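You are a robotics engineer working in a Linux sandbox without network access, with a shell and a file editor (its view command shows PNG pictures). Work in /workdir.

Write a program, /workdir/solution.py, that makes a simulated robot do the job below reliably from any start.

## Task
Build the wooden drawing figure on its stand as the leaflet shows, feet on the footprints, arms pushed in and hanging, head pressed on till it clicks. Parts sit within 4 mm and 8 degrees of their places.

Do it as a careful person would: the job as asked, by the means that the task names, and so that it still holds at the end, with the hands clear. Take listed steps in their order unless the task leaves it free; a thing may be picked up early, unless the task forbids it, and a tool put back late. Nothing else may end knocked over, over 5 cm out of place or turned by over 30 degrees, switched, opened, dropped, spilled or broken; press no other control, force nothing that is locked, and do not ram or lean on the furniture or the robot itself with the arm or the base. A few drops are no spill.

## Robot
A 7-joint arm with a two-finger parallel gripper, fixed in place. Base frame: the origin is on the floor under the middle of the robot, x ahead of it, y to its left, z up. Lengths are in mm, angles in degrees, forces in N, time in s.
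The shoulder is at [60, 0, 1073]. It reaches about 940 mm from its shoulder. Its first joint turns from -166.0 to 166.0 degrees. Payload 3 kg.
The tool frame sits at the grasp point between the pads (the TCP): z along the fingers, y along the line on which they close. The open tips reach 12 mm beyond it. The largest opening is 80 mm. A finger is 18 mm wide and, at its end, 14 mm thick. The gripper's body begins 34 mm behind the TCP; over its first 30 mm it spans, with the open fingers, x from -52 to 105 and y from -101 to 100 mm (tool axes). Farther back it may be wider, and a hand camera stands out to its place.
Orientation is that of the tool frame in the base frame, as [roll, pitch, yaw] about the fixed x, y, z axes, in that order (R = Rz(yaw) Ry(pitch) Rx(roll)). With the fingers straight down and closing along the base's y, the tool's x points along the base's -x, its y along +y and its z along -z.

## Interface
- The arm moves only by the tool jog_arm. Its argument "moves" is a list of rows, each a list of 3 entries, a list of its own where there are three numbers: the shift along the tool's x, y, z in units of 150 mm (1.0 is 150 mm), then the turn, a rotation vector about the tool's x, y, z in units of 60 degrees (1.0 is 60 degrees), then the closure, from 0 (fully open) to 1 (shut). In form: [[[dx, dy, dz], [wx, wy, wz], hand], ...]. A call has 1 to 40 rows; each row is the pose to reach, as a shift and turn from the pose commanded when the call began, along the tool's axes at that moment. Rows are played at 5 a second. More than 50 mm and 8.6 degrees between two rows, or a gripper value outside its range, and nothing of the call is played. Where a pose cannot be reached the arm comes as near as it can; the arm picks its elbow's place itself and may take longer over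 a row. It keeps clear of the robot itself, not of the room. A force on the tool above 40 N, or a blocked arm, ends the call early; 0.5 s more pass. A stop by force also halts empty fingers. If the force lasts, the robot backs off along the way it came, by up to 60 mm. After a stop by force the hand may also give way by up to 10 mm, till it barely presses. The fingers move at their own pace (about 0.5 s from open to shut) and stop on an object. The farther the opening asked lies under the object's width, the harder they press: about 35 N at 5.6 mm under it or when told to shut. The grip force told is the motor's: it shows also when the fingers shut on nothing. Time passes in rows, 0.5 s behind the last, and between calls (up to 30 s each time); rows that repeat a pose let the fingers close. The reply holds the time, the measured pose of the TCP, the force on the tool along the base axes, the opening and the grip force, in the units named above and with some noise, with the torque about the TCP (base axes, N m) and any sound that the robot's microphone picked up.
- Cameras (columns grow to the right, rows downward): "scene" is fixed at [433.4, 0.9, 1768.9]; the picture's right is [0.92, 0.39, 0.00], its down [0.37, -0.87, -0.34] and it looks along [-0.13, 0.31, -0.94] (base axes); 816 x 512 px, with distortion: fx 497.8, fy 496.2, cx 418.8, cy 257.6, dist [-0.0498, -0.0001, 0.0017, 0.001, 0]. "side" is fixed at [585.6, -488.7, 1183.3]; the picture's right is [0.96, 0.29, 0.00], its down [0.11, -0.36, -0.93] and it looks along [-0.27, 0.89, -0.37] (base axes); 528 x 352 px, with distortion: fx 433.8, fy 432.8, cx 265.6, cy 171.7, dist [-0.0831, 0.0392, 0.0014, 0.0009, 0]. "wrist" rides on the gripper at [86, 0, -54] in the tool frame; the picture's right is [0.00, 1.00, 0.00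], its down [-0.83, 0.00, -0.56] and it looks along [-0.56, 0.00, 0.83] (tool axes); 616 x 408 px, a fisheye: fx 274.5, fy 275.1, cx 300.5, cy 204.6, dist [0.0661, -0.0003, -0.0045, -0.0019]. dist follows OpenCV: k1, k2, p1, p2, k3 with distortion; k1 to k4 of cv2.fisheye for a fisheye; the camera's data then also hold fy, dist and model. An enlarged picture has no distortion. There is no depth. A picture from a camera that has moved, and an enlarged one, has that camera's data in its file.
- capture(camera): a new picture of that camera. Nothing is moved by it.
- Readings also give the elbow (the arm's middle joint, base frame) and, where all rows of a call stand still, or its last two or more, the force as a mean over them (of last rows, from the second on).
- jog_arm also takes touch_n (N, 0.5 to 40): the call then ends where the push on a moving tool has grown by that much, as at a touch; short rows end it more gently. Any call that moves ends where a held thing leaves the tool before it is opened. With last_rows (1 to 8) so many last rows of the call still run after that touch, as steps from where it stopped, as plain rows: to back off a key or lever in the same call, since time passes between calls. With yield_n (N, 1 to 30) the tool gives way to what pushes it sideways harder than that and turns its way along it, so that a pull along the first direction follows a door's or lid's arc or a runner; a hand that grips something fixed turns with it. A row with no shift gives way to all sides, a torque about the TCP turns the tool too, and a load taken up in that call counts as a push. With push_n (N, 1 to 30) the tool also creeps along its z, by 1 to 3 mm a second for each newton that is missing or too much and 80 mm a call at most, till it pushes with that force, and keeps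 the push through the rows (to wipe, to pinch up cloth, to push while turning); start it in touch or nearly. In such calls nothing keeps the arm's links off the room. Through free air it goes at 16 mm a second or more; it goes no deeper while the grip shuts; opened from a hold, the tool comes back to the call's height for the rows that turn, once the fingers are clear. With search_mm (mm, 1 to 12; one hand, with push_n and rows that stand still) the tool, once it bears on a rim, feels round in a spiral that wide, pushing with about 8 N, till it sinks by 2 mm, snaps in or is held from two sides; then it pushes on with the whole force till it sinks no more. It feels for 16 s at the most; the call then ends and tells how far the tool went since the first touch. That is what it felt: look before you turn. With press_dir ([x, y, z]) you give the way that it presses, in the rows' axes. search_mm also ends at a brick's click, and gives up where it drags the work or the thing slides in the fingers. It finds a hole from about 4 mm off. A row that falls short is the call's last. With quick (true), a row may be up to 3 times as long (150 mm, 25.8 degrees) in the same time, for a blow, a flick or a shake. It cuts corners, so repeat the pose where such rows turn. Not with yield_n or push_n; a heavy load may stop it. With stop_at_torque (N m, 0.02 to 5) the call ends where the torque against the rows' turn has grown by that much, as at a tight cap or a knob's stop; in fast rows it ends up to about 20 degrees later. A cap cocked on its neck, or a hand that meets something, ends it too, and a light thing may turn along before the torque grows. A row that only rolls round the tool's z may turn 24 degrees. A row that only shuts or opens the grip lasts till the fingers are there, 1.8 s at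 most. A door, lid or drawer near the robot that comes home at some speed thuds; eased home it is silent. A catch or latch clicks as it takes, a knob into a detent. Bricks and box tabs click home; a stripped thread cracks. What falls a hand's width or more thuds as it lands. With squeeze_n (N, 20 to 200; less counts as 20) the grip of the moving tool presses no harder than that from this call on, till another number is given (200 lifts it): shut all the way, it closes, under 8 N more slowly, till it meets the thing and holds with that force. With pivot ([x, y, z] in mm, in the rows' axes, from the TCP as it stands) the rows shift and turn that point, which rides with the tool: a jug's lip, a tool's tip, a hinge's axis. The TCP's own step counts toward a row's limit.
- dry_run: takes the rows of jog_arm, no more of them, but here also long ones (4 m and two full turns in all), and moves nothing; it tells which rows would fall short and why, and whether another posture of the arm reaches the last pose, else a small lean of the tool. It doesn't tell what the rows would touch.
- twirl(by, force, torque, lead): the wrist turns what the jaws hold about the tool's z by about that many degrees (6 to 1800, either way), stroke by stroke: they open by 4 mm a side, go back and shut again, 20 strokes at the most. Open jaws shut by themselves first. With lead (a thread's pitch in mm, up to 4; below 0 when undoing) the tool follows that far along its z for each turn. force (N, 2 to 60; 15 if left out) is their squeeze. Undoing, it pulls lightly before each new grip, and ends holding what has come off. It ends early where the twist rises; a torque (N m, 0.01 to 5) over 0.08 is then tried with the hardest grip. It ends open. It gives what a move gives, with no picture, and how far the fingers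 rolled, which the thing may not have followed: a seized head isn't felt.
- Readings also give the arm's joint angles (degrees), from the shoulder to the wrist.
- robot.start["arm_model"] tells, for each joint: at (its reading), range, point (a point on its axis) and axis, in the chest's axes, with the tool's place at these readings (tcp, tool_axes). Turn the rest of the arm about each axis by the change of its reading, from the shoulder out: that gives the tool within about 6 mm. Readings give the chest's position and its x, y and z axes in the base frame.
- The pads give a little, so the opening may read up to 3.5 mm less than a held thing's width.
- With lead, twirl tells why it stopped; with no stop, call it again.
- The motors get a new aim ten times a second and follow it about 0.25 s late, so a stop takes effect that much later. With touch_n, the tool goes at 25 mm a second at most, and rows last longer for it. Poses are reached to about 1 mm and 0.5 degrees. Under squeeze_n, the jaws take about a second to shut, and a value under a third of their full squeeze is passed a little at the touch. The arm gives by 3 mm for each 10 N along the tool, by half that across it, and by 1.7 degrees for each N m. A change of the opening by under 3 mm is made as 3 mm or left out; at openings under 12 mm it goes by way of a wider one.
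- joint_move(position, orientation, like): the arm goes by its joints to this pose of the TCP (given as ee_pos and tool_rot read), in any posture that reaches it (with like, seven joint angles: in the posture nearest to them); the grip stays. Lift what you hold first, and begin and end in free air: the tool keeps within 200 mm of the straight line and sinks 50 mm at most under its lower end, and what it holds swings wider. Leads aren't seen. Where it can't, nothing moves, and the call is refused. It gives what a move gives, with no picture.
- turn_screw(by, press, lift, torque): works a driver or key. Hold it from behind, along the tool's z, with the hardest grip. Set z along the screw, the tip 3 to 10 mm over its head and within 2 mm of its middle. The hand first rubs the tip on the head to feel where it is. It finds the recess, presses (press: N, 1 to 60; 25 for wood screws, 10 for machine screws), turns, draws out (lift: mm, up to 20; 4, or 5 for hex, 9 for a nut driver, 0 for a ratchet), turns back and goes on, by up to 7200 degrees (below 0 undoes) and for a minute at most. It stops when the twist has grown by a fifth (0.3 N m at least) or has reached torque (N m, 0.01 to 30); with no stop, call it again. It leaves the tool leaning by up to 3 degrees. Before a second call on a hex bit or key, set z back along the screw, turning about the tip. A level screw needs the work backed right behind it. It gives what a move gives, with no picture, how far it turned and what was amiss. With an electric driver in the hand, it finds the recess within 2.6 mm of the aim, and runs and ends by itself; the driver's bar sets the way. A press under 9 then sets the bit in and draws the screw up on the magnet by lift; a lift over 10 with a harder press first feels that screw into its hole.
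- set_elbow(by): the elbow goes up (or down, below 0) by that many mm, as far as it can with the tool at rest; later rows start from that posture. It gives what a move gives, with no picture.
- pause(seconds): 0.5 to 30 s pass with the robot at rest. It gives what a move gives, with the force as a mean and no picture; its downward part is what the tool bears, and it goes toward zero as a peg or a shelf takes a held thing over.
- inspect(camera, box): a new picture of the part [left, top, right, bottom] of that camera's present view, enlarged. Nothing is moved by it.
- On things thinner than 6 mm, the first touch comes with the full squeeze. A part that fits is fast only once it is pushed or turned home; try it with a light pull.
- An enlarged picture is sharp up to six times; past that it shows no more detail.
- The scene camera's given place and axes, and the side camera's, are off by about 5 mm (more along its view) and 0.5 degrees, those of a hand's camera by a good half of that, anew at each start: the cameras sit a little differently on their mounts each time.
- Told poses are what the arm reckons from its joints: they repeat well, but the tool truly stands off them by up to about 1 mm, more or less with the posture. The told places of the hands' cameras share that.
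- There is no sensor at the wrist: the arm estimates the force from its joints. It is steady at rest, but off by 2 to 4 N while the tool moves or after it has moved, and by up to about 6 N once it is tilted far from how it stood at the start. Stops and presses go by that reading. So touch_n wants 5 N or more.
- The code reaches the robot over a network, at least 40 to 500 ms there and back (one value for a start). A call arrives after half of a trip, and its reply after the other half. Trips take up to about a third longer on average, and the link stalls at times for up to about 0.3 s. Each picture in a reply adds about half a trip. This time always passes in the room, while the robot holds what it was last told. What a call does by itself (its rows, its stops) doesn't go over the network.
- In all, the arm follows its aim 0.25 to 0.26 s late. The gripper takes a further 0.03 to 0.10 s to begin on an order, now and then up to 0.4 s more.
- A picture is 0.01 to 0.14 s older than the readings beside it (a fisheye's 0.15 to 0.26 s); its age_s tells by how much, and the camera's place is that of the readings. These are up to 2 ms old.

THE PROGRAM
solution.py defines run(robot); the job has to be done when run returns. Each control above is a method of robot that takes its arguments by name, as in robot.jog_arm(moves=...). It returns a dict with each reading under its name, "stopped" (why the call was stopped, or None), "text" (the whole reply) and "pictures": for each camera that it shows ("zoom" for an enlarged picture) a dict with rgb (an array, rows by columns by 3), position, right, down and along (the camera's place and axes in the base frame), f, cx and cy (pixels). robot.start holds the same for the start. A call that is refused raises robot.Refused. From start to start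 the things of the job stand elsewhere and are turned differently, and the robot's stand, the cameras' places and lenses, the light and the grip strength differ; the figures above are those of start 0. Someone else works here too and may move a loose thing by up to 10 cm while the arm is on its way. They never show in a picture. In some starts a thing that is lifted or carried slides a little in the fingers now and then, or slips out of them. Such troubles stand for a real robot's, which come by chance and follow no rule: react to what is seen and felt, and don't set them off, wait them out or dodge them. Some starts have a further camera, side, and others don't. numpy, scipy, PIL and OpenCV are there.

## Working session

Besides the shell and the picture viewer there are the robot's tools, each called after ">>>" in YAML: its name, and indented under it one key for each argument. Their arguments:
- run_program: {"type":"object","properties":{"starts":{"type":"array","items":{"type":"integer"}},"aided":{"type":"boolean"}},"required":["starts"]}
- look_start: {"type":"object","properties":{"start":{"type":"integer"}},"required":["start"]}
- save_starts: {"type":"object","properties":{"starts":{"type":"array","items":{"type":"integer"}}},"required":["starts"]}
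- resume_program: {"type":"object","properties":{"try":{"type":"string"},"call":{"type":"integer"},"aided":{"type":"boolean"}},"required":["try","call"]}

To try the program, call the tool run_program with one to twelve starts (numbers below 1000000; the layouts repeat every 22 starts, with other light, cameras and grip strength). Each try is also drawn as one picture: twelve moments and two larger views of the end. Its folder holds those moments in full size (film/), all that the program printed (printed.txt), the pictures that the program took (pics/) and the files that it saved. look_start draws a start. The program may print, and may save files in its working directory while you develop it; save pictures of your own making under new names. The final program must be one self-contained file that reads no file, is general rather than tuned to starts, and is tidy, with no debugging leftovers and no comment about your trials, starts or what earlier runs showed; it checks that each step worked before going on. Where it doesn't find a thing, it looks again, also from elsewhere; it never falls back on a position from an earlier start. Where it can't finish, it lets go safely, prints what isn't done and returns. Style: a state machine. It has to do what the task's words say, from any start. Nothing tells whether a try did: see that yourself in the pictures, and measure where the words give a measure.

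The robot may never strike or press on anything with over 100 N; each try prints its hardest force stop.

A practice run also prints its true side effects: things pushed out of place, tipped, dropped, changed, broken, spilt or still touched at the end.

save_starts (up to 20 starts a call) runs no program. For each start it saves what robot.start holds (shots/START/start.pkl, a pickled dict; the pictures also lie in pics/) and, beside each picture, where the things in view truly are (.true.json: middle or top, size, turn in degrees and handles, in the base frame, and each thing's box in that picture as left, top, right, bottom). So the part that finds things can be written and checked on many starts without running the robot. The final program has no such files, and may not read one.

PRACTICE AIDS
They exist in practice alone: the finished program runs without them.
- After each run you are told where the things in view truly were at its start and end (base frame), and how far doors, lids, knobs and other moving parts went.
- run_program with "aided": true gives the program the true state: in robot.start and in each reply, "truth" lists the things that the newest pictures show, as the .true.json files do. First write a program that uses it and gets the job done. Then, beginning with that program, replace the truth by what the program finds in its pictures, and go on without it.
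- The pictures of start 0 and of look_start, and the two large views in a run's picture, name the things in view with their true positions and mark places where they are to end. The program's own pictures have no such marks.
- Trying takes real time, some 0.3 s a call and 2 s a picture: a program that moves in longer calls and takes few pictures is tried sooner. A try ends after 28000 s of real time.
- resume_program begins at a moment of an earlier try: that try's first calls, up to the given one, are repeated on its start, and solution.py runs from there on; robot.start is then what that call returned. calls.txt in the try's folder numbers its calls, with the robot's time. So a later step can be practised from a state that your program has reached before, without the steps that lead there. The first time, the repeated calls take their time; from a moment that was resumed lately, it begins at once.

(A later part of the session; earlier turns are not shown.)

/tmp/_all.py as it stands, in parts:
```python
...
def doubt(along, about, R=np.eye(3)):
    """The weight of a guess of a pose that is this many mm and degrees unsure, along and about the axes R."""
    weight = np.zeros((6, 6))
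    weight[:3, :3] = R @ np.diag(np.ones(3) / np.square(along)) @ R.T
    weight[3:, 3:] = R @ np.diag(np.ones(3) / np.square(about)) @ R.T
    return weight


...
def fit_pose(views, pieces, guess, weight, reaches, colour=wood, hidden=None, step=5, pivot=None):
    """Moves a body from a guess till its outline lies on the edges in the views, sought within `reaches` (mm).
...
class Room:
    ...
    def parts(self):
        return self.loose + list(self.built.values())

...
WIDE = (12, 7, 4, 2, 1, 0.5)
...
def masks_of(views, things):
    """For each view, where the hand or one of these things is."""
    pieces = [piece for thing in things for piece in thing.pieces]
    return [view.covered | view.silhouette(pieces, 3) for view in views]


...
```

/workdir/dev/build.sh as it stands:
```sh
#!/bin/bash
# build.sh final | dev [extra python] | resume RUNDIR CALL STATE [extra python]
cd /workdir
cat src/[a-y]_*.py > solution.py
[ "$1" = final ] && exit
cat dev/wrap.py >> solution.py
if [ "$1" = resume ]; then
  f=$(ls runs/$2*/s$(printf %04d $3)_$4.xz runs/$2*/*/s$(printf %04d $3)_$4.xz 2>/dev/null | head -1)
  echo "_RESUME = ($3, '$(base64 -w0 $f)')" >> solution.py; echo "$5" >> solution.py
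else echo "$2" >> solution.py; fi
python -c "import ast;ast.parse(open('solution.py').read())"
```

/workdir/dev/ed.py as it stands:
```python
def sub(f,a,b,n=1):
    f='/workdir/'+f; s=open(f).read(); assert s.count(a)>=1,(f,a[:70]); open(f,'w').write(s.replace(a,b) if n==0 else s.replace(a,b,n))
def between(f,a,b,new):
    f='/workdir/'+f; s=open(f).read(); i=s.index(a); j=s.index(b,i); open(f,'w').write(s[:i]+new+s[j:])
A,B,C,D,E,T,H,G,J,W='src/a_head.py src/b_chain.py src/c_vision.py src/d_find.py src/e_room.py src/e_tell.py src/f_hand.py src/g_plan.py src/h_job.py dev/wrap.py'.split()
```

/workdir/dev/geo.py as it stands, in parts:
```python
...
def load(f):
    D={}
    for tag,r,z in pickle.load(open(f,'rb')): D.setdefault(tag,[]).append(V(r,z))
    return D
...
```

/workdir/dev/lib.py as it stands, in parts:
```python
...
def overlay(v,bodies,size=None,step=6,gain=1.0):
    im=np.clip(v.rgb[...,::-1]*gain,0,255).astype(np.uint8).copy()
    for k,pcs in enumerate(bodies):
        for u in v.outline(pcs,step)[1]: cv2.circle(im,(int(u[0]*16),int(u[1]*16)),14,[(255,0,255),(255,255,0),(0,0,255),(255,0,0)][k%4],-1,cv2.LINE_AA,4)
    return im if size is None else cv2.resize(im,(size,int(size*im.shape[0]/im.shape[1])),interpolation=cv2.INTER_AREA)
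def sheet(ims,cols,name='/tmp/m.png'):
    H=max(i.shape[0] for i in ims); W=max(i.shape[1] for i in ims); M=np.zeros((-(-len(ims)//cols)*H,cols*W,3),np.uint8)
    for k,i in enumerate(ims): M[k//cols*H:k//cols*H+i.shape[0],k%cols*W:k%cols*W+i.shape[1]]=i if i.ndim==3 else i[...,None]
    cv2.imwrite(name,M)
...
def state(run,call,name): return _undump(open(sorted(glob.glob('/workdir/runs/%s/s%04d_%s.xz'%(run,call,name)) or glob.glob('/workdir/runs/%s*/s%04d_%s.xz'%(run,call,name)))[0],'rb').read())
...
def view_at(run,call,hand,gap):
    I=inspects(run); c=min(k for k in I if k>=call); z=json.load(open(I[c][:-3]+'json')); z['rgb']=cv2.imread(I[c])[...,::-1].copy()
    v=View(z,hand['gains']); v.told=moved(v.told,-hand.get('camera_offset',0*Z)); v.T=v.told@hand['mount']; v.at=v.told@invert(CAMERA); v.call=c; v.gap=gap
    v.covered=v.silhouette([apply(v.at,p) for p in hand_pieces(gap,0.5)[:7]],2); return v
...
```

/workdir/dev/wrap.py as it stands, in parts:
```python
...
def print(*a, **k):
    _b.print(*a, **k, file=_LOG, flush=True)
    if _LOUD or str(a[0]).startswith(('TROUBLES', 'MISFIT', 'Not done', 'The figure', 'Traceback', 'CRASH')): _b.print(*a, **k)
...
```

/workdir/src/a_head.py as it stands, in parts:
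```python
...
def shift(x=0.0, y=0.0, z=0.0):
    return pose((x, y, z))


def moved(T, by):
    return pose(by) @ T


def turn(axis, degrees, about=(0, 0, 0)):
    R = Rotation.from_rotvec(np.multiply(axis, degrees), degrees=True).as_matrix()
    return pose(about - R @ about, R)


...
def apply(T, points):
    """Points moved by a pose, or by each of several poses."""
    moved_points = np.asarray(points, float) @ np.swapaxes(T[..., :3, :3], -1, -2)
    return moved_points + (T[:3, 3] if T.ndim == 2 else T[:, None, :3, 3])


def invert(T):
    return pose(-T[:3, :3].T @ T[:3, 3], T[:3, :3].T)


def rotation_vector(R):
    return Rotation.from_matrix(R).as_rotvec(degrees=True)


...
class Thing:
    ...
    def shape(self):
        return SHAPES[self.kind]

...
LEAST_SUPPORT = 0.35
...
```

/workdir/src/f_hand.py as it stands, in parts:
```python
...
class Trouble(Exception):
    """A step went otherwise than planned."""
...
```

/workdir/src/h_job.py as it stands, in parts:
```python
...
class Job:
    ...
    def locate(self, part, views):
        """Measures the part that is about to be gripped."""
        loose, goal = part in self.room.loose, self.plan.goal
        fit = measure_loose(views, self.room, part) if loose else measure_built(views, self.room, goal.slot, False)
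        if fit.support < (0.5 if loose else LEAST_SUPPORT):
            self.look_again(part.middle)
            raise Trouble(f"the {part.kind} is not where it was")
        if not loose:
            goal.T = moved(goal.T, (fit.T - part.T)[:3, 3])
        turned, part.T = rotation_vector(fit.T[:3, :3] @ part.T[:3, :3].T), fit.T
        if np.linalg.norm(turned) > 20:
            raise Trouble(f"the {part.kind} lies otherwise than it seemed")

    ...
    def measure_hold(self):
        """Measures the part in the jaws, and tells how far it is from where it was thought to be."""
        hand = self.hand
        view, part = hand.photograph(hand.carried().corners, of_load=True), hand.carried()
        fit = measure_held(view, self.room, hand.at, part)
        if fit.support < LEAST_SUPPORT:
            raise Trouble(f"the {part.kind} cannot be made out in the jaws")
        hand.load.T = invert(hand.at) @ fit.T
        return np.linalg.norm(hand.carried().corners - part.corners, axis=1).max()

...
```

```bash
cd /workdir; cat src/e_tell.py; grep -n "^[A-Z_]* = \|^[A-Z_, ]* = " src/a_head.py | cut -c1-160
```

```text
# ---------------------------------------------------------------------------------------------------- measuring

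FINE = (4, 2, 1, 0.5, 0.5)
WIDE = (12, 7, 4, 2, 1, 0.5)


def best_fit(fit_from, guess, other_guesses, rivals=()):
    """The best fit from a guess and its rivals and, if that is poor, from other guesses; repeated while it gains."""
    fits = [fit_from(T, FINE) for T in [guess, *rivals]]
    if max(fit.support for fit in fits) < GOOD_SUPPORT:
        fits += [fit_from(T, WIDE) for T in [guess, *rivals, *other_guesses]]
    fit = max(fits, key=lambda fit: fit.support * fit.seen ** 0.7 * (1.05 if fit is fits[0] else 1))
    while (again := fit_from(fit.T, FINE)).support > fit.support + 0.03:
        fit = again
    return fit


def rolled(part):
    """The poses that an arm may be mistaken for: only its peg tells them apart."""
    return [part.T @ turn(Z, roll) for roll in (45, 90, 135, 180, -135, -90, -45)] if part.kind == "arm" else []


def reconcile(groups, room):
    """Takes out the arm's small errors: shifts each group of views till all agree on where the figure is."""
    names = [name for name, part in room.built.items() if part.kind != "arm"]
    pieces = [piece for name in names for piece in Thing(SLOTS[name].kind, room.drawn(name)).pieces]
    joint = fit_pose(sum(groups, []), pieces, np.eye(4), doubt(3, 0.3), FINE).T
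    for group in groups:
        own = fit_pose(group, pieces, joint, doubt(1.5, 0.01), FINE).T
        for view in group:
            view.T = moved(view.T, (joint - own)[:3, 3])


def masks_of(views, things):
    """For each view, where the hand or one of these things is."""
    pieces = [piece for thing in things for piece in thing.pieces]
    return [view.covered | view.silhouette(pieces, 3) for view in views]


def measure_loose(views, room, part):
    """The fit of a loose part near where it was last seen."""
    upright = part.T[2, 2] > 0.999
    weight = doubt((4, 4, 0.7 if len(views) > 1 else 0.05), (0.1, 0.1, 5) if upright else (0.5, 0.5, 5))
    hidden = hiding_masks(views, part, room.parts() + [room.hanger] * bool(room.hanger))
    return best_fit(lambda T, reaches: fit_pose(views, part.shape.pieces, T, weight, reaches, hidden=hidden),
                    part.T, [], rolled(part))


def measure_held(view, room, tool, part):
    """The fit of the part in the jaws, which may have slid, turned or rolled between the pads."""
    axis, pivot = part.T[:3, 2], apply(invert(part.T), tool[:3, 3]) * Z
    weight = doubt((1.5, 1, 1.5), (1, 3, 1), tool[:3, :3])
    weight[3:, 3:] = np.linalg.inv(np.linalg.inv(weight[3:, 3:]) + 6 ** 2 * np.outer(axis, axis))
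    slid = [moved(turn(tool[:3, 1], angle, tool[:3, 3]) @ part.T, -Z * drop)
            for angle in (0, 12, -12, 25, -25, 40, -40) for drop in (0, 9)]
    hidden = masks_of([view], room.parts())
    return best_fit(lambda T, reaches: fit_pose([view], part.shape.pieces, T, weight, (*reaches, 0.5), hidden=hidden,
                                                step=3, pivot=pivot), part.T, slid[1:], rolled(part))


def measure_built(views, room, slot, turning=True):
    """The fit of a built part, which may stand out of its seat or, if `turning`, be turned about its peg."""
    part = room.built[slot.name]
    free = slot.axis ** 2 * (turning and slot.kind not in ROUND)
    weight = doubt((3, 3, 3), (1 if slot.kind == "arm" else 0.1) + 10 * free, part.T[:3, :3])
    hidden = masks_of(views, [other for other in room.parts() + [room.hanger] if other and other is not part])
    turned = [part.T @ turn(slot.axis, a) for a in (15, -15, 30, -30, 50, -50, 75, -75)] if free.any() else []
    return best_fit(lambda T, reaches: fit_pose(views, part.shape.pieces, T, weight, reaches, hidden=hidden,
                                                pivot=np.zeros(3)), part.T, turned, [room.seat(slot)] * turning)


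def measure_lean(view, room):
    """The fit of the chest, which gives way sideways as the figure leans."""
    chest, weight = room.built["chest block"], doubt((6, 6, 0.4), (0.3, 0.3, 1.5))
    hidden = masks_of([view], [part for part in room.parts() if part is not chest])
    return best_fit(lambda T, reaches: fit_pose([view], chest.shape.pieces, T, weight, reaches, hidden=hidden),
                    chest.T, [moved(chest.T, by) for by in ring(Z, 6, 6)])


def measure_footprints(views, room):
    """The fit of the stand, by what shows of its footprints."""
    hidden, weight = masks_of(views, room.parts()), doubt((3, 3, 0.7), (0.01, 0.01, 0.05))
    return best_fit(lambda T, reaches: fit_pose(views, FOOTPRINTS, T, weight, reaches, cream, hidden), room.stand.T, [])


def find_figure(views, room):
    """The pose of the stand, with what is built on it, after it may have been moved; or None."""
    stand = find_stand(views, room.table_height, room.stand.T[:3, 3], 150)
    if not stand or not room.built:
        return stand and stand.T
    pieces = [apply(invert(room.stand.T), piece) for part in room.built.values() for piece in part.pieces]
    upright, weight = pose(stand.T[:3, 3], room.stand.T[:3, :3]), doubt((3, 3, 0.01), (0.001, 0.001, 10))
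    upright[2, 3] = room.stand.T[2, 3]
    fit = best_fit(lambda T, reaches: fit_pose(views, pieces, T, weight, reaches), upright,
                   [upright @ turn(Z, yaw) for yaw in range(20, 360, 20)])
    if fit.support > LEAST_SUPPORT:
        return fit.T
    return stand.T if np.linalg.norm((stand.T - room.stand.T)[:2, 3]) > 4 else room.stand.T
19:X, Y, Z = np.eye(3)
41:    T = np.eye(4)
55:    R = Rotation.from_rotvec(np.multiply(axis, degrees), degrees=True).as_matrix()
173:HALF_FOOT = np.array([[7.9, 10.6, 0], [10.1, -19.1, 0], [5.2, -34.6, 0], [6.5, 10.7, 11], [8.6, -6.4, 10.2],
175:SHAPES = {
198:FOOTPRINTS = [lathe((0, 12.1, 26.1), at=(x, -12, 0)) for x in (-17, 17)]
199:ROUND = ("thigh", "waist ball", "head")
201:RESTING = {
210:HANGER_ON_BOARD = shift(-20, 75)
211:BOARD_PINS = np.vstack([lathe((3, 3), (9, 3), at=(x, y, 0))[::10]
226:GRIP_SITES = {
260:SIDES = {"right": -1, "left": 1}
261:STEPS = [
271:SLOTS = {slot.name: slot for step in STEPS for slot in step}
273:NOMINAL_TABLE_HEIGHT = 741
274:TALLEST_THING = 280
275:TRANSIT_MARGIN = 18
276:RELEASE_PLAY = 8
277:TWIST_PLAY = 4
278:LAST_LOOK = 45
279:BACK_OFF = 75
280:EMPTY_GAP = 2
281:FINGER_REACH = 11.5
282:NUDGE_GAP = 1
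283:NUDGE_RUN_UP = 23
284:CAMERA = pose((86, 0, -54), axes((-0.5624, 0, 0.8269), Y))
285:START_HEIGHT = 1150
286:GOOD_SUPPORT = 0.6
287:LEAST_SUPPORT = 0.35
288:MOST_SETBACKS = 10
289:MOST_COLLISIONS = 2
```

```bash
cd /workdir; python -c "
import cv2,numpy as np
a=[cv2.imread('runs/042_start26/'+n) for n in ('f0910_held_arm.jpg','f0925_held_arm.jpg')]
cv2.imwrite('/tmp/m.png',np.hstack(a))"; cat runs/03[678]*/log.txt runs/04*/log.txt | grep "held " | awk '{for(i=1;i<=NF;i++) if($i=="sup"){split($(i+1),a,"/"); k=$2; print k, a[1]}}' | sort | awk '{k=$1; v[k]=v[k]" "$2} END{for(k in v) print k, v[k]}' | cut -c1-260
```

```text
waist  0.62 0.68 0.87 0.96 0.97 0.97 0.97 0.98 0.99 0.99 0.99 0.99 0.99 1.00 1.00 1.00 1.00 1.00 1.00 1.00 1.00 1.00 1.00 1.00 1.00 1.00 1.00 1.00 1.00 1.00 1.00 1.00 1.00 1.00 1.00 1.00 1.00 1.00
chest  0.77 0.81 0.82 0.83 0.83 0.85 0.85 0.86 0.86 0.88 0.90 0.94 0.94 0.95 0.97 0.97 0.97 0.97 0.98 0.98 0.98 0.98 0.98 0.98 0.99 0.99 0.99 0.99 0.99 1.00 1.00 1.00 1.00 1.00 1.00 1.00 1.00 1.00 1.00
lower  0.81 0.83 0.83 0.83 0.84 0.84 0.84 0.85 0.85 0.85 0.86 0.86 0.86 0.86 0.86 0.87 0.87 0.87 0.87 0.87 0.87 0.87 0.88 0.88 0.88 0.88 0.88 0.88 0.88 0.89 0.89 0.89 0.89 0.89 0.89 0.89 0.89 0.90 0.90 0.90 0.90 0.90 0.90 0.90 0.90 0.90 0.91 0.91 0.91 0.91 0.9
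arm  0.40 0.47 0.71 0.77 0.81 0.83 0.85 0.86 0.86 0.87 0.87 0.87 0.88 0.89 0.89 0.89 0.90 0.91 0.91 0.92 0.92 0.92 0.92 0.93 0.93 0.93 0.94 0.94 0.94 0.94 0.94 0.94 0.94 0.94 0.94 0.94 0.95 0.95 0.95 0.95 0.95 0.95 0.95 0.95 0.95 0.95 0.96 0.96 0.96 0.96 0.96 
hip  0.91 0.93 0.93 0.94 0.95 0.95 0.96 0.96 0.96 0.96 0.96 0.96 0.97 0.97 0.97 0.98 0.98 0.99 0.99 0.99 0.99 0.99 0.99 1.00 1.00 1.00 1.00 1.00 1.00 1.00 1.00 1.00 1.00 1.00 1.00 1.00 1.00 1.00
head  0.61 0.64 0.65 0.75 0.78 0.79 0.80 0.80 0.80 0.80 0.80 0.81 0.83 0.83 0.83 0.84 0.84 0.84 0.85 0.85 0.86 0.90 0.90 0.90 0.91 0.91 0.92 0.92 0.93 0.93 0.94 0.94 0.95 0.95 0.98 0.98 0.98 0.99 0.99 1.00 1.00
thigh  0.75 0.76 0.78 0.80 0.81 0.82 0.82 0.83 0.85 0.86 0.87 0.90 0.91 0.92 0.94 0.94 0.95 0.96 0.96 0.96 0.97 0.97 0.97 0.97 0.97 0.97 0.97 0.98 0.98 0.98 0.98 0.98 0.98 0.98 0.99 0.99 0.99 0.99 0.99 0.99 0.99 0.99 0.99 0.99 0.99 1.00 1.00 1.00 1.00 1.00 1.0
```

View /tmp/m.png

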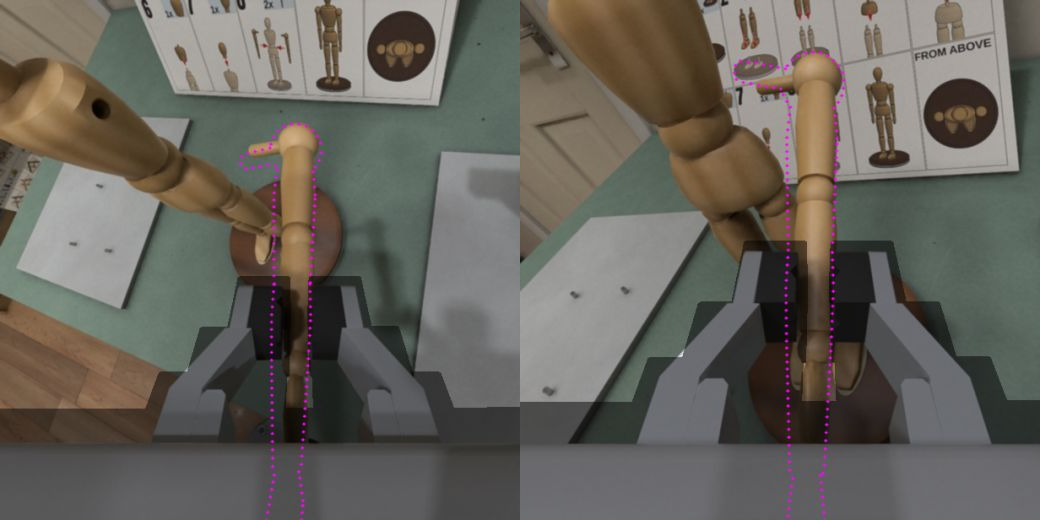

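```bash
cd /workdir; cat dev/lib.py | head -70; cat dev/s14.py; ls runs/042_start26/pics | wc -l; ls runs/042_start26/pics | tail -3;  ls runs/042_start26 | grep -E "^s09"
```

```text
import glob,json,pickle,time,sys
_src=''.join(open(f).read() for f in sorted(glob.glob('/workdir/src/[a-y]_*.py')))
open('/tmp/_all.py','w').write(_src)
exec(compile(_src,'/tmp/_all.py','exec'))
np.set_printoptions(precision=2,suppress=True,linewidth=170)
def loadview(f,mount=None):
    z=json.load(open(f[:-3]+'json')); z['rgb']=cv2.imread(f)[...,::-1].copy(); v=View(z,np.ones(3))
    if mount is not None: v.T=v.told@mount
    return v
def mount_of(m): return pose(m[:3],Rotation.from_rotvec(m[3:],degrees=True).as_matrix())
def overlay(v,bodies,size=None,step=6,gain=1.0):
    im=np.clip(v.rgb[...,::-1]*gain,0,255).astype(np.uint8).copy()
    for k,pcs in enumerate(bodies):
        for u in v.outline(pcs,step)[1]: cv2.circle(im,(int(u[0]*16),int(u[1]*16)),14,[(255,0,255),(255,255,0),(0,0,255),(255,0,0)][k%4],-1,cv2.LINE_AA,4)
    return im if size is None else cv2.resize(im,(size,int(size*im.shape[0]/im.shape[1])),interpolation=cv2.INTER_AREA)
def sheet(ims,cols,name='/tmp/m.png'):
    H=max(i.shape[0] for i in ims); W=max(i.shape[1] for i in ims); M=np.zeros((-(-len(ims)//cols)*H,cols*W,3),np.uint8)
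    for k,i in enumerate(ims): M[k//cols*H:k//cols*H+i.shape[0],k%cols*W:k%cols*W+i.shape[1]]=i if i.ndim==3 else i[...,None]
    cv2.imwrite(name,M)
def loadrun(d,mount=None):
    log=json.load(open(d+'/log.json')); F=sorted(glob.glob(d+'/pics/*zoom.png')); out={}; g=np.ones(3)
    for tag,e in log.items():
        f=F[e['n']]; z=json.load(open(f[:-3]+'json')); z['rgb']=cv2.imread(f)[...,::-1].copy(); v=View(z,g); g=v.gains
        if mount is not None: v.T=v.told@mount
        v.covered=v.silhouette([apply(np.array(e['at']),p) for p in hand_pieces(e['gap'],0.5)[:7]],2); out[tag]=v
    return out
RUNS=sorted(glob.glob('/workdir/runs/01[67]_*'),key=lambda d:int(d.split('start')[1]))
exec(open('/workdir/dev/wrap.py').read().split('def _unplain')[1].join(['def _unplain','']).split('_RESUME = None')[0].replace('_pickle','pickle'))
def state(run,call,name): return _undump(open(sorted(glob.glob('/workdir/runs/%s/s%04d_%s.xz'%(run,call,name)) or glob.glob('/workdir/runs/%s*/s%04d_%s.xz'%(run,call,name)))[0],'rb').read())
def zoomviews(run,mount):
    out=[]; g=np.ones(3)
    for f in sorted(glob.glob('/workdir/runs/%s*/pics/*zoom.png'%run)):
        z=json.load(open(f[:-3]+'json')); z['rgb']=cv2.imread(f)[...,::-1].copy(); v=View(z,g); g=v.gains; v.T=v.told@mount; v.file=f; out.append(v)
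    return out
def inspects(run):
    d=sorted(glob.glob('/workdir/runs/%s*'%run))[0]
    calls=[int(l.split()[0]) for l in open(d+'/calls.txt') if 'inspect' in l]
    F=sorted(glob.glob(d+'/pics/*zoom.png'),key=lambda f:int(f.split('/')[-1].split('_')[0]))
    n=min(len(calls),len(F)); return dict(zip(calls[-n:],F[-n:]))
def view_at(run,call,hand,gap):
    I=inspects(run); c=min(k for k in I if k>=call); z=json.load(open(I[c][:-3]+'json')); z['rgb']=cv2.imread(I[c])[...,::-1].copy()
    v=View(z,hand['gains']); v.told=moved(v.told,-hand.get('camera_offset',0*Z)); v.T=v.told@hand['mount']; v.at=v.told@invert(CAMERA); v.call=c; v.gap=gap
    v.covered=v.silhouette([apply(v.at,p) for p in hand_pieces(gap,0.5)[:7]],2); return v
def _with_built(self,part,slot): return self.after(Plan(part,None,Goal(None,0,slot),None,0))
Room.with_built=_with_built
Room.slack=0
from t12 import *
def mk(run,call,name,start):
    d=state(run,call,name); h=object.__new__(Hand); h.chain=Chain(pickle.load(open(f'../shots/{start}/start.pkl','rb'))); vars(h.chain).update(d['chain']); vars(h).update(d['hand']); return d,h,Pilot(h,d['room'])
if __name__=='__main__':
  for call in (719,803,924):
    d,h,P=mk('032_start8',call,'recover',8); plan=d['plan']; room=d['room']
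    goal=moved(plan.goal.T@invert(h.load.T),plan.goal.out*plan.goal.standoff); cl=Clearance(room,h.chain)
    (q,),(ok,)=h.chain.solve(goal,[plan.q],ease=False,steps=20)
    print(call,'from',h.q.round(),h.at[:3,3].round(),'to',q.round(),goal[:3,3].round(),ok,'space',P.free_space(cl,np.array([h.at,goal]),np.array([h.q,q])))
    ends,q_ends=np.array([h.at,goal]),np.array([h.q,q]); low,high=np.sort(ends[:,2,3])
    for level in high+np.array([0,50,120,230,380]):
        raised=np.array([moved(T,Z*max(0,level-T[2,3])) for T in ends]); qr,ok=h.chain.solve(raised,q_ends,ease=False,steps=20)
        t,qq=P.leg(raised[0],qr[0],raised[1],qr[1])
        print('   ',level.round(),ok,'hand',cl.of_hand(t,h.gap).min().round(),'links',cl.of_links(qq).min().round(),'load',cl.of_load(t@h.load.T,h.load.shape).min().round(),'zmin',t[:,2,3].min().round(),'wall',room.headroom(t[:,:3,3]).min().round())
508
994_zoom.png
997_zoom.json
997_zoom.png
s0908_check_hold.xz
s0911_align.xz
s0926_push_in.xz
s0945_check.xz
s0962_recover.xz
s0977_check.xz
```

```bash
cd /workdir/dev; cat > s24.py <<'E'
exec(open('/workdir/dev/lib.py').read())
d=state('042_start26',908,'check_hold'); h=d['hand']; room=d['room']
v=view_at('042_start26',909,h,9.6); print(v.call)
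tool=v.at; part=Thing('arm',tool@h['load'].T)
def mh(view, room, tool, part, slid):
    axis, pivot = part.T[:3, 2], apply(invert(part.T), tool[:3, 3]) * Z
    weight = doubt((1.5, 1, 1.5), (1, 3, 1), tool[:3, :3])
    weight[3:, 3:] = np.linalg.inv(np.linalg.inv(weight[3:, 3:]) + 6 ** 2 * np.outer(axis, axis))
    hidden = masks_of([view], room.parts())
    R=[(fit_pose([view], part.shape.pieces, T, weight, (*WIDE, 0.5), hidden=hidden,step=3, pivot=pivot),k) for k,T in slid.items()]
    R.sort(key=lambda r:-r[0].support*r[0].seen**0.7)
    return R
slid={(a,dr,al):moved(turn(tool[:3,1],a,tool[:3,3])@moved(part.T,part.T[:3,2]*al),-Z*dr) for a in (0,12,-12,25,-25,40,-40,55,-55) for dr in (0,9,20) for al in (0,15,-15)}
t=time.time();R=mh(v,room,tool,part,slid);print(time.time()-t)
for f,k in R[:6]: print(k,round(f.support,2),f.seen,apply(invert(f.T),tool[:3,3]), rotation_vector(f.T[:3,:3]@part.T[:3,:3].T)@tool[:3,:3])
print('tcp in part',apply(invert(part.T),tool[:3,3]), part.T[:3,2], tool[:3,2])
sheet([overlay(v,[[apply(T,p) for p in part.shape.pieces]],520) for T in (part.T,R[0][0].T)],2)
E
python s24.py
```

```text
910
1.1166460514068604
(-40, 9, 15) 0.71 149 [ -7.02  15.53 -88.25] [  0.44 -40.58   0.85]
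(-40, 20, 15) 0.51 171 [ -4.61  26.75 -84.35] [  6.49 -34.27   0.71]
(-25, 20, 15) 0.51 172 [ -3.63  26.07 -81.52] [  7.79 -32.58   1.27]
(-40, 0, 15) 0.47 153 [ -4.85   5.99 -85.37] [ -2.09 -43.14  -0.2 ]
(40, 9, -15) 0.57 101 [ -2.94   8.15 -47.01] [-4.14 40.86 -3.82]
(-40, 0, 0) 0.44 147 [ -4.93   4.97 -70.42] [ -1.38 -35.86  -0.08]
tcp in part [ -2.76   6.65 -68.78] [0.86 0.04 0.5 ] [ 0.72  0.39 -0.58]
```

View /tmp/m.png

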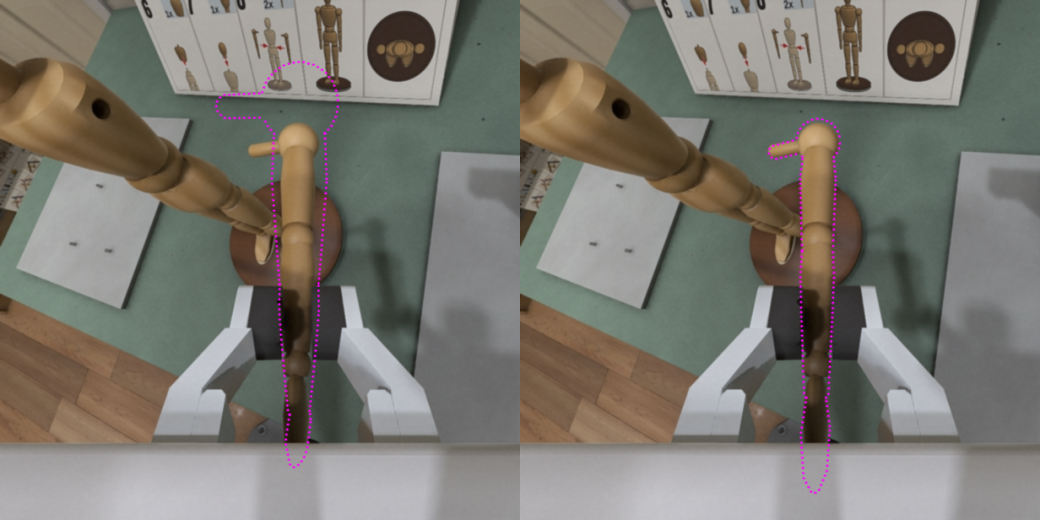

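```bash
cd /workdir/dev; cat > /tmp/e.py <<'E'
exec(open('/workdir/dev/ed.py').read())
sub(T,'''    slid = [moved(turn(tool[:3, 1], angle, tool[:3, 3]) @ part.T, -Z * drop)
            for angle in (0, 12, -12, 25, -25, 40, -40) for drop in (0, 9)]''','''    slid = [moved(turn(tool[:3, 1], angle, tool[:3, 3]) @ part.T @ shift(0, 0, along), -Z * drop)
            for angle in (0, 12, -12, 25, -25, 40, -40) for drop in (0, 9) for along in (0, 15, -15)]''')
sub(J,'''        if fit.support < LEAST_SUPPORT:
            raise Trouble(f"the {part.kind} cannot be made out in the jaws")
        hand.load.T = invert(hand.at) @ fit.T
''','''        if fit.support >= LEAST_SUPPORT:
            hand.load.T = invert(hand.at) @ fit.T
        if fit.support < FAIR_SUPPORT and self.plan.goal.slot:
            raise Trouble(f"the {part.kind} cannot be made out in the jaws")
''')
sub(J,"(0.5 if loose else LEAST_SUPPORT)","(FAIR_SUPPORT if loose else LEAST_SUPPORT)")
sub(A,"LEAST_SUPPORT = 0.35","FAIR_SUPPORT = 0.5\nLEAST_SUPPORT = 0.35")
E
python /tmp/e.py; cd ..; grep -n -A3 "def shift" src/a_head.py; sed -n 273,291p src/a_head.py; dev/build.sh dev
```

```text
46:def shift(x=0.0, y=0.0, z=0.0):
47-    return pose((x, y, z))
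48-
49-
NOMINAL_TABLE_HEIGHT = 741
TALLEST_THING = 280
TRANSIT_MARGIN = 18
RELEASE_PLAY = 8
TWIST_PLAY = 4
LAST_LOOK = 45
BACK_OFF = 75
EMPTY_GAP = 2
FINGER_REACH = 11.5
NUDGE_GAP = 1
NUDGE_RUN_UP = 23
CAMERA = pose((86, 0, -54), axes((-0.5624, 0, 0.8269), Y))
START_HEIGHT = 1150
GOOD_SUPPORT = 0.6
FAIR_SUPPORT = 0.5
LEAST_SUPPORT = 0.35
MOST_SETBACKS = 10
MOST_COLLISIONS = 2
```

>>> run_program:
  starts: [23,25,27,29,31,32]

```text
start 23: the program ran to its end; ended at 1186 s after 867 calls; force stops 0; side effects: none; picture: runs/043_start23/film.png
truly, at the start (base frame, mm): figure stand middle [395.0, 489.0, 761.0], turned -28.0 degrees; wooden lower leg middle [163.0, 815.0, 799.0], turned 68.0 degrees; wooden thigh middle [127.0, 629.0, 791.0], turned 129.0 degrees; wooden arm middle [711.0, 408.0, 756.0], turned 33.0 degrees; wooden lower leg middle [275.0, 776.0, 799.0], turned 6.0 degrees; wooden thigh middle [148.0, 740.0, 791.0], turned -123.0 degrees; wooden arm middle [687.0, 290.0, 756.0], turned -77.0 degrees; wooden hip block middle [547.0, 320.0, 784.0], turned 23.0 degrees; wooden waist ball middle [35.0, 779.0, 758.0], turned 157.0 degrees; wooden chest block middle [626.0, 138.0, 786.0], turned -71.0 degrees; wooden head middle [784.0, 294.0, 762.0], turned -95.0 degrees; body parts board middle [637.0, 287.0, 820.0], turned -45.0 degrees
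truly, at the end (base frame, mm): figure stand middle [395.0, 489.0, 761.0], turned -28.0 degrees; wooden lower leg middle [374.0, 486.0, 812.0], turned -26.0 degrees; wooden thigh middle [410.0, 481.0, 888.0], turned -132.0 degrees; wooden arm middle [423.0, 475.0, 954.0], turned 153.0 degrees; wooden lower leg middle [404.0, 470.0, 812.0], turned -28.0 degrees; wooden thigh middle [380.0, 497.0, 888.0], turned 105.0 degrees; wooden arm middle [366.0, 504.0, 954.0], turned -27.0 degrees; wooden hip block middle [395.0, 489.0, 952.0], turned 153.0 degrees; wooden waist ball middle [395.0, 489.0, 960.0], turned -107.0 degrees; wooden chest block middle [395.0, 489.0, 1006.0], turned -27.0 degrees; wooden head middle [395.0, 489.0, 1057.0], turned -53.0 degrees
TROUBLES ['374 approach: something has been moved', '461 approach: the chest block is not where it was', '547 approach: something has been moved', '663 approach: the arm lies otherwise than it seemed', '781 approach: the arm lies otherwise than it seemed', '789 approach: the arm lies otherwise than it seemed']
MISFIT {'left lower leg': [-0.3, 0.3], 'right lower leg': [-0.2, 1.7], 'right thigh': [0.1, 0.0], 'left thigh': [0.5, 0.0], 'hip block': [-0.6, 0.3], 'waist ball': [0.0, 0.0], 'chest block': [0.6, 0.2], 'head': [-0.3, 0.0], 'left arm': [-0.3, -0.0], 'right arm': [0.8, -0.6]}
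The figure is built.

start 25: the program ran to its end; ended at 1583 s after 1101 calls; force stops 0; side effects: none; picture: runs/043_start25/film.png
truly, at the start (base frame, mm): figure stand middle [643.0, 126.0, 761.0], turned -94.0 degrees; wooden lower leg middle [698.0, 464.0, 799.0], turned -160.0 degrees; wooden thigh middle [521.0, 590.0, 791.0], turned -96.0 degrees; wooden arm middle [501.0, -211.0, 755.0], turned -160.0 degrees; wooden lower leg middle [654.0, 534.0, 799.0], turned -142.0 degrees; wooden thigh middle [582.0, 469.0, 791.0], turned 123.0 degrees; wooden arm middle [643.0, -164.0, 756.0], turned 147.0 degrees; wooden hip block middle [582.0, -178.0, 784.0], turned -99.0 degrees; wooden waist ball middle [523.0, 414.0, 758.0], turned 44.0 degrees; wooden chest block middle [669.0, -229.0, 786.0], turned -70.0 degrees; wooden head middle [735.0, -115.0, 762.0], turned 54.0 degrees; leg parts board middle [603.0, 505.0, 749.0], turned -90.0 degrees
truly, at the end (base frame, mm): figure stand middle [643.0, 126.0, 761.0], turned -94.0 degrees; wooden lower leg middle [629.0, 110.0, 812.0], turned -94.0 degrees; wooden thigh middle [642.0, 109.0, 888.0], turned -6.0 degrees; wooden arm middle [645.0, 158.0, 954.0], turned -94.0 degrees; wooden lower leg middle [632.0, 144.0, 812.0], turned -94.0 degrees; wooden thigh middle [644.0, 143.0, 888.0], turned -57.0 degrees; wooden arm middle [641.0, 95.0, 954.0], turned 86.0 degrees; wooden hip block middle [643.0, 126.0, 952.0], turned -94.0 degrees; wooden waist ball middle [643.0, 126.0, 960.0], turned 57.0 degrees; wooden chest block middle [643.0, 126.0, 1006.0], turned 86.0 degrees; wooden head middle [643.0, 126.0, 1057.0], turned -83.0 degrees; drawing figure leaflet middle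 [891.0, 221.0, 873.0], turned -89.0 degrees; body parts board middle [597.0, -108.0, 820.0], turned -90.0 degrees
TROUBLES ['310 approach: something has been moved', '401 approach: the waist ball is not where it was', '463 check: the waist ball is not to be seen in its place', '541 approach: something has been moved', '654 approach: something has been moved']
MISFIT {'left lower leg': [1.0, -0.9], 'right lower leg': [1.0, -0.1], 'right thigh': [0.0, 0.0], 'left thigh': [-0.1, 0.0], 'hip block': [-0.5, -0.4], 'waist ball': [-0.6, 0.0], 'chest block': [0.5, 0.3], 'head': [-0.2, 0.0], 'right arm': [0.2, 0.1], 'left arm': [-1.3, 0.1]}
The figure is built.

start 27: the program ran to its end; ended at 1290 s after 961 calls; force stops 0; side effects: none; picture: runs/043_start27/film.png
truly, at the start (base frame, mm): figure stand middle [506.0, -13.0, 761.0], turned -96.0 degrees; wooden lower leg middle [598.0, 330.0, 799.0], turned 84.0 degrees; wooden thigh middle [465.0, 308.0, 791.0], turned 96.0 degrees; wooden arm middle [474.0, -335.0, 756.0], turned 2.0 degrees; wooden lower leg middle [448.0, 552.0, 750.0], turned -109.0 degrees; wooden thigh middle [364.0, 377.0, 791.0], turned 71.0 degrees; wooden arm middle [612.0, -287.0, 756.0], turned 169.0 degrees; wooden hip block middle [579.0, -198.0, 784.0], turned 175.0 degrees; wooden waist ball middle [404.0, 261.0, 758.0], turned -108.0 degrees; wooden chest block middle [581.0, -369.0, 786.0], turned 48.0 degrees; wooden head middle [417.0, -294.0, 762.0], turned -74.0 degrees; drawing figure leaflet middle [785.0, 36.0, 873.0], turned -89.0 degrees; leg parts board middle [503.0, 355.0, 749.0], turned -90.0 degrees; body parts board middle [498.0, -279.0, 820.0], turned -93.0 degrees
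truly, at the end (base frame, mm): figure stand middle [506.0, -13.0, 761.0], turned -96.0 degrees; wooden lower leg middle [492.0, -29.0, 812.0], turned -96.0 degrees; wooden thigh middle [505.0, -30.0, 888.0], turned 75.0 degrees; wooden arm middle [503.0, -44.0, 954.0], turned 84.0 degrees; wooden lower leg middle [496.0, 4.0, 812.0], turned -92.0 degrees; wooden thigh middle [508.0, 4.0, 888.0], turned 34.0 degrees; wooden arm middle [510.0, 19.0, 954.0], turned -95.0 degrees; wooden hip block middle [507.0, -13.0, 952.0], turned -96.0 degrees; wooden waist ball middle [507.0, -13.0, 960.0], turned 108.0 degrees; wooden chest block middle [507.0, -13.0, 1006.0], turned 84.0 degrees; wooden head middle [507.0, -13.0, 1057.0], turned -35.0 degrees; drawing figure leaflet middle [785.0, 36.0, 873.0], turned -89.0 degrees; body parts board middle [498.0, -279.0, 820.0], turned -93.0 degrees
TROUBLES ['262 approach: something has been moved', '409 approach: something has been moved', '651 approach: something has been moved']
MISFIT {'right lower leg': [0.0, 3.3], 'left lower leg': [-0.2, -0.6], 'right thigh': [0.4, 0.0], 'left thigh': [0.5, 0.0], 'hip block': [-0.8, 0.2], 'waist ball': [0.1, 0.0], 'chest block': [0.7, 0.2], 'head': [-0.4, 0.0], 'left arm': [-0.0, -0.3], 'right arm': [-0.5, 0.3]}
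The figure is built.

start 29: the program ran to its end; ended at 1969 s after 1405 calls; force stops 0; side effects: none; picture: runs/043_start29/film.png
truly, at the start (base frame, mm): figure stand middle [278.0, 391.0, 761.0], turned -39.0 degrees; wooden lower leg middle [-27.0, 697.0, 799.0], turned 117.0 degrees; wooden thigh middle [69.0, 467.0, 791.0], turned -110.0 degrees; wooden arm middle [636.0, 144.0, 761.0], turned -170.0 degrees; wooden lower leg middle [65.0, 748.0, 799.0], turned -149.0 degrees; wooden thigh middle [178.0, 646.0, 791.0], turned 73.0 degrees; wooden arm middle [569.0, 201.0, 756.0], turned 139.0 degrees; wooden hip block middle [370.0, 190.0, 784.0], turned 1.0 degrees; wooden waist ball middle [114.0, 508.0, 758.0], turned 149.0 degrees; wooden chest block middle [615.0, 276.0, 786.0], turned 144.0 degrees; wooden head middle [540.0, 359.0, 762.0], turned 54.0 degrees; body parts board middle [514.0, 215.0, 820.0], turned -44.0 degrees
truly, at the end (base frame, mm): figure stand middle [278.0, 391.0, 761.0], turned -39.0 degrees; wooden lower leg middle [284.0, 371.0, 812.0], turned -38.0 degrees; wooden thigh middle [265.0, 402.0, 888.0], turned -1.0 degrees; wooden arm middle [302.0, 371.0, 954.0], turned 140.0 degrees; wooden lower leg middle [257.0, 393.0, 812.0], turned -39.0 degrees; wooden thigh middle [291.0, 381.0, 888.0], turned -39.0 degrees; wooden arm middle [253.0, 412.0, 954.0], turned -40.0 degrees; wooden hip block middle [278.0, 391.0, 952.0], turned -40.0 degrees; wooden waist ball middle [278.0, 391.0, 960.0], turned 147.0 degrees; wooden chest block middle [278.0, 391.0, 1006.0], turned 139.0 degrees; wooden head middle [278.0, 391.0, 1057.0], turned 28.0 degrees; drawing figure leaflet middle [520.0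, 600.0, 873.0], turned -42.0 degrees
TROUBLES ['91 approach: something has been moved', '831 check: the right arm is not to be seen in its place', '982 choose: the arm cannot be gripped where it is', "1193 carry: there is no clear way to the part's place"]
MISFIT {'left lower leg': [-1.3, 0.5], 'right lower leg': [-1.2, -0.2], 'left thigh': [0.6, 0.0], 'right thigh': [0.4, 0.0], 'hip block': [-0.9, -1.3], 'waist ball': [0.3, 0.0], 'chest block': [0.8, -1.8], 'head': [-0.3, 0.0], 'right arm': [1.0, 0.2], 'left arm': [-1.3, 0.4]}
The figure is built.

start 31: the program ran to its end; ended at 1951 s after 1441 calls; force stops 0; side effects: none; picture: runs/043_start31/film.png
truly, at the start (base frame, mm): figure stand middle [405.0, 469.0, 761.0], turned -45.0 degrees; wooden lower leg middle [143.0, 807.0, 799.0], turned -171.0 degrees; wooden thigh middle [218.0, 735.0, 791.0], turned -45.0 degrees; wooden arm middle [616.0, 256.0, 756.0], turned 25.0 degrees; wooden lower leg middle [13.0, 662.0, 799.0], turned -20.0 degrees; wooden thigh middle [105.0, 600.0, 791.0], turned 147.0 degrees; wooden arm middle [671.0, 319.0, 756.0], turned 133.0 degrees; wooden hip block middle [528.0, 274.0, 784.0], turned -168.0 degrees; wooden waist ball middle [171.0, 479.0, 755.0], turned 14.0 degrees; wooden chest block middle [653.0, 172.0, 786.0], turned 13.0 degrees; wooden head middle [733.0, 252.0, 762.0], turned 114.0 degrees; leg parts board middle [175.0, 677.0, 749.0], turned -45.0 degrees
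truly, at the end (base frame, mm): figure stand middle [405.0, 469.0, 761.0], turned -45.0 degrees; wooden lower leg middle [409.0, 448.0, 812.0], turned -45.0 degrees; wooden thigh middle [417.0, 457.0, 888.0], turned 76.0 degrees; wooden arm middle [382.0, 493.0, 954.0], turned -45.0 degrees; wooden lower leg middle [384.0, 472.0, 812.0], turned -45.0 degrees; wooden thigh middle [393.0, 481.0, 888.0], turned 29.0 degrees; wooden arm middle [511.0, 575.0, 755.0], turned 48.0 degrees; wooden hip block middle [405.0, 469.0, 952.0], turned -45.0 degrees; wooden waist ball middle [406.0, 469.0, 960.0], turned -147.0 degrees; wooden chest block middle [405.0, 469.0, 1006.0], turned -46.0 degrees; wooden head middle [405.0, 469.0, 1057.0], turned -63.0 degrees; drawing figure leaflet middle [592.0, 656.0, 873.0], turned -45.0 degrees; body parts board middle [594.0, 254.0, 820.0], turned -40.0 degrees
TROUBLES ['149 approach: something has been moved', '192 carry: the part slipped out of the fingers', '242 choose: the lower leg cannot be gripped where it is', '279 reach_in: the fingers met something on the way to the lower leg', '321 reach_in: the fingers met something on the way to the lower leg', '546 approach: something has been moved', '744 approach: something has been moved', '1122 approach: the arm lies otherwise than it seemed', '1127 approach: something has been moved', '1180 carry: the part slipped out of the fingers', '1242 choose: the arm cannot be gripped where it is', '1271 choose: the arm cannot be gripped where it is', '1300 choose: the arm cannot be gripped where it is', '1328 choose: the arm cannot be gripped where it is', '1356 choose: the arm cannot be gripped where it is', '1385 choose: the arm cannot be gripped where it is', '1413 choose: the arm cannot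 be gripped where it is', '1441 choose: the arm cannot be gripped where it is']
MISFIT {'left lower leg': [-1.4, -0.6], 'right lower leg': [-1.2, 0.1], 'right thigh': [1.4, 0.0], 'left thigh': [0.7, 0.0], 'hip block': [-1.0, 0.0], 'waist ball': [-0.6, 0.0], 'chest block': [0.5, -0.6], 'head': [-0.5, 0.0], 'right arm': [0.8, 0.6]}
Not done: the left arm is not on the figure.

start 32: the program ran to its end; ended at 1715 s after 1275 calls; force stops 0; side effects: none; picture: runs/043_start32/film.png
truly, at the start (base frame, mm): figure stand middle [306.0, 438.0, 761.0], turned -63.0 degrees; wooden lower leg middle [30.0, 622.0, 799.0], turned -46.0 degrees; wooden thigh middle [23.0, 837.0, 791.0], turned 53.0 degrees; wooden arm middle [342.0, 215.0, 755.0], turned 154.0 degrees; wooden lower leg middle [178.0, 740.0, 799.0], turned 32.0 degrees; wooden thigh middle [91.0, 677.0, 791.0], turned -170.0 degrees; wooden arm middle [425.0, 239.0, 756.0], turned -172.0 degrees; wooden hip block middle [584.0, 209.0, 784.0], turned 14.0 degrees; wooden waist ball middle [47.0, 784.0, 758.0], turned 179.0 degrees; wooden chest block middle [474.0, 152.0, 786.0], turned -80.0 degrees; wooden head middle [541.0, 267.0, 762.0], turned -54.0 degrees; body parts board middle [475.0, 264.0, 820.0], turned -47.0 degrees
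truly, at the end (base frame, mm): figure stand middle [306.0, 438.0, 761.0], turned -63.0 degrees; wooden lower leg middle [288.0, 447.0, 812.0], turned -62.0 degrees; wooden thigh middle [314.0, 422.0, 888.0], turned 20.0 degrees; wooden arm middle [342.0, 215.0, 755.0], turned 154.0 degrees; wooden lower leg middle [303.0, 417.0, 812.0], turned -61.0 degrees; wooden thigh middle [298.0, 453.0, 888.0], turned 66.0 degrees; wooden arm middle [425.0, 239.0, 756.0], turned -172.0 degrees; wooden hip block middle [306.0, 438.0, 952.0], turned 118.0 degrees; wooden waist ball middle [306.0, 438.0, 960.0], turned 54.0 degrees; wooden chest block middle [307.0, 438.0, 1006.0], turned -62.0 degrees; wooden head middle [395.0, 522.0, 754.0], turned -96.0 degrees; drawing figure leaflet middle [477.0, 710.0, 873.0], turned -43.0 degrees
TROUBLES ['550 check: the head is not to be seen in its place', '597 choose: the head cannot be gripped where it is', '638 take: the jaws did not close on the head', '702 take: the part slipped out of the fingers', '829 take: the jaws did not close on the head', '1025 take: the jaws did not close on the head', '1075 choose: the head cannot be gripped where it is', '1102 choose: the head cannot be gripped where it is', '1129 choose: the head cannot be gripped where it is', '1156 choose: the head cannot be gripped where it is', '1183 choose: the head cannot be gripped where it is', '1274 choose: the head cannot be gripped where it is']
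MISFIT {'right lower leg': [0.6, 0.5], 'left lower leg': [0.6, 0.6], 'left thigh': [-0.2, 0.0], 'right thigh': [-0.2, 0.0], 'hip block': [-0.8, 0.5], 'waist ball': [0.3, 0.0], 'chest block': [0.5, 0.3]}
Not done: the head is not on the figure; the right arm is not on the figure; the left arm is not on the figure.
```

```bash
cd /workdir; awk '/^\[4[5-9][0-9]\|/,/^\[72[0-9]\|/' runs/043_start32/log.txt | grep -v "built .*sup [01].[89]\|built .*sup 1.00" | cut -c1-190 | head -100
```

```text
[461|576s|543] set_on
    hover err [-0.03, 0.11, -0.0] hop [0. 0. 0.]
    press 7 -> h -0.2 F [0.6, 0.8, -2.1] gap 36.3
[465|583s|551] release
[468|587s|554] check
[481|598s|565] choose
  PLAN head tilt 75 cost 2.60 | z 36.7 open 35/51 tw 0 | pick lean 27 | place lean 54 from 87 cam down spin 105 | exit [  0.   0. 160.]
[481|598s|566] approach
    loose head        n1 sup 1.00/53 d [ 0.1  0.7 -0. ] [-0.  -0.  -0.2]
    loose head        n2 sup 1.00/320 d [-0.2 -0.1 -0.7] [ 0.1 -0.4 -0.3]
[497|626s|581] reach_in
[500|630s|583] take
[502|634s|585] carry
[509|646s|594] check_hold
    held  head        sup 0.91/318 d [0.2 1.2 0.3] [ 3.8  0.3 -2.7] gap 31.1
[512|648s|597] align
    sights h 47 [([13, 27, 0], 1.0)]
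    sights h 24 [([0, 0, 0], 1.0), ([45, 3, 0], 1.0)]
    held  head        sup 0.89/318 d [-0.   0.3 -0. ] [-0.5 -0.  -0.8] gap 31.1
[527|659s|613] set_on
    hover err [-0.32, 0.23, -0.0] hop [0. 0. 0.]
    press 7 -> h 3.7 F [1.0, 1.0, -2.2] gap 28.1
[531|664s|621] release
      heard thud call 532
[534|669s|624] check
    built head            n6 sup 0.03/249 vs drawn [-0.8  0.4  3.9] [ 0. -0. -0.]
  TROUBLE check: the head is not to be seen in its place
[550|684s|636] recover
[551|687s|637] find_figure
[563|700s|646] check
    built head            n6 sup 0.04/255 vs drawn [-0.   2.7  7. ] [ 0. -0. -0.]
[576|711s|657] choose
[576|711s|657] survey
    parts [('arm', [425, 239, 756], 88), ('arm', [343, 215, 755], 88), ('head', [403, 493, 755], 72)] strays 0
[597|734s|672] choose
  TROUBLE choose: the head cannot be gripped where it is
[597|734s|675] recover
[598|739s|678] choose
[598|739s|678] survey
    parts [('arm', [343, 214, 754], 87), ('arm', [426, 239, 756], 88), ('head', [403, 493, 755], 85)] strays 1
[624|770s|696] choose
  PLAN REST head tilt 85 cost 6.13 | z 27.3 open 35/51 tw 0 | pick lean 45 | place lean 45 from 38 cam up spin 0 | exit [ 0.  0. 50.]
[624|770s|701] approach
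    loose head        n1 sup 0.98/54 d [-0.5  0.1 -0. ] [-0.  -0.  -2.1]
    loose head        n2 sup 1.00/315 d [-0.2  0.  -1.1] [-0.2 -0.7  0.6]
[634|791s|714] reach_in
[637|796s|717] take
  TROUBLE take: the jaws did not close on the head
[638|797s|718] recover
[642|802s|720] find_figure
[654|816s|731] check
[666|826s|741] choose
[666|826s|741] survey
    parts [('arm', [342, 215, 756], 89), ('arm', [425, 239, 756], 88), ('head', [403, 487, 755], 73)] strays 0
[688|851s|757] choose
  PLAN REST head tilt 73 cost 6.43 | z 29.5 open 35/51 tw 0 | pick lean 37 | place lean 37 from 78 cam up spin 0 | exit [  0.   0. 180.]
[688|851s|763] approach
    loose head        n1 sup 0.93/54 d [-0.4  0.2 -0. ] [0. 0. 1.]
    loose head        n2 sup 1.00/320 d [-0.2 -0.1 -1.5] [ 0.1 -1.3  0.8]
[697|871s|772] reach_in
[700|876s|774] take
      stopped stopped in row 9: the held thing left the tool; the commanded pose is now the measured one [0.9, -0.7, -2.9]
  TROUBLE take: the part slipped out of the fingers
[702|879s|776] recover
[703|881s|777] find_figure
[716|895s|786] check
[728|906s|796] choose
```

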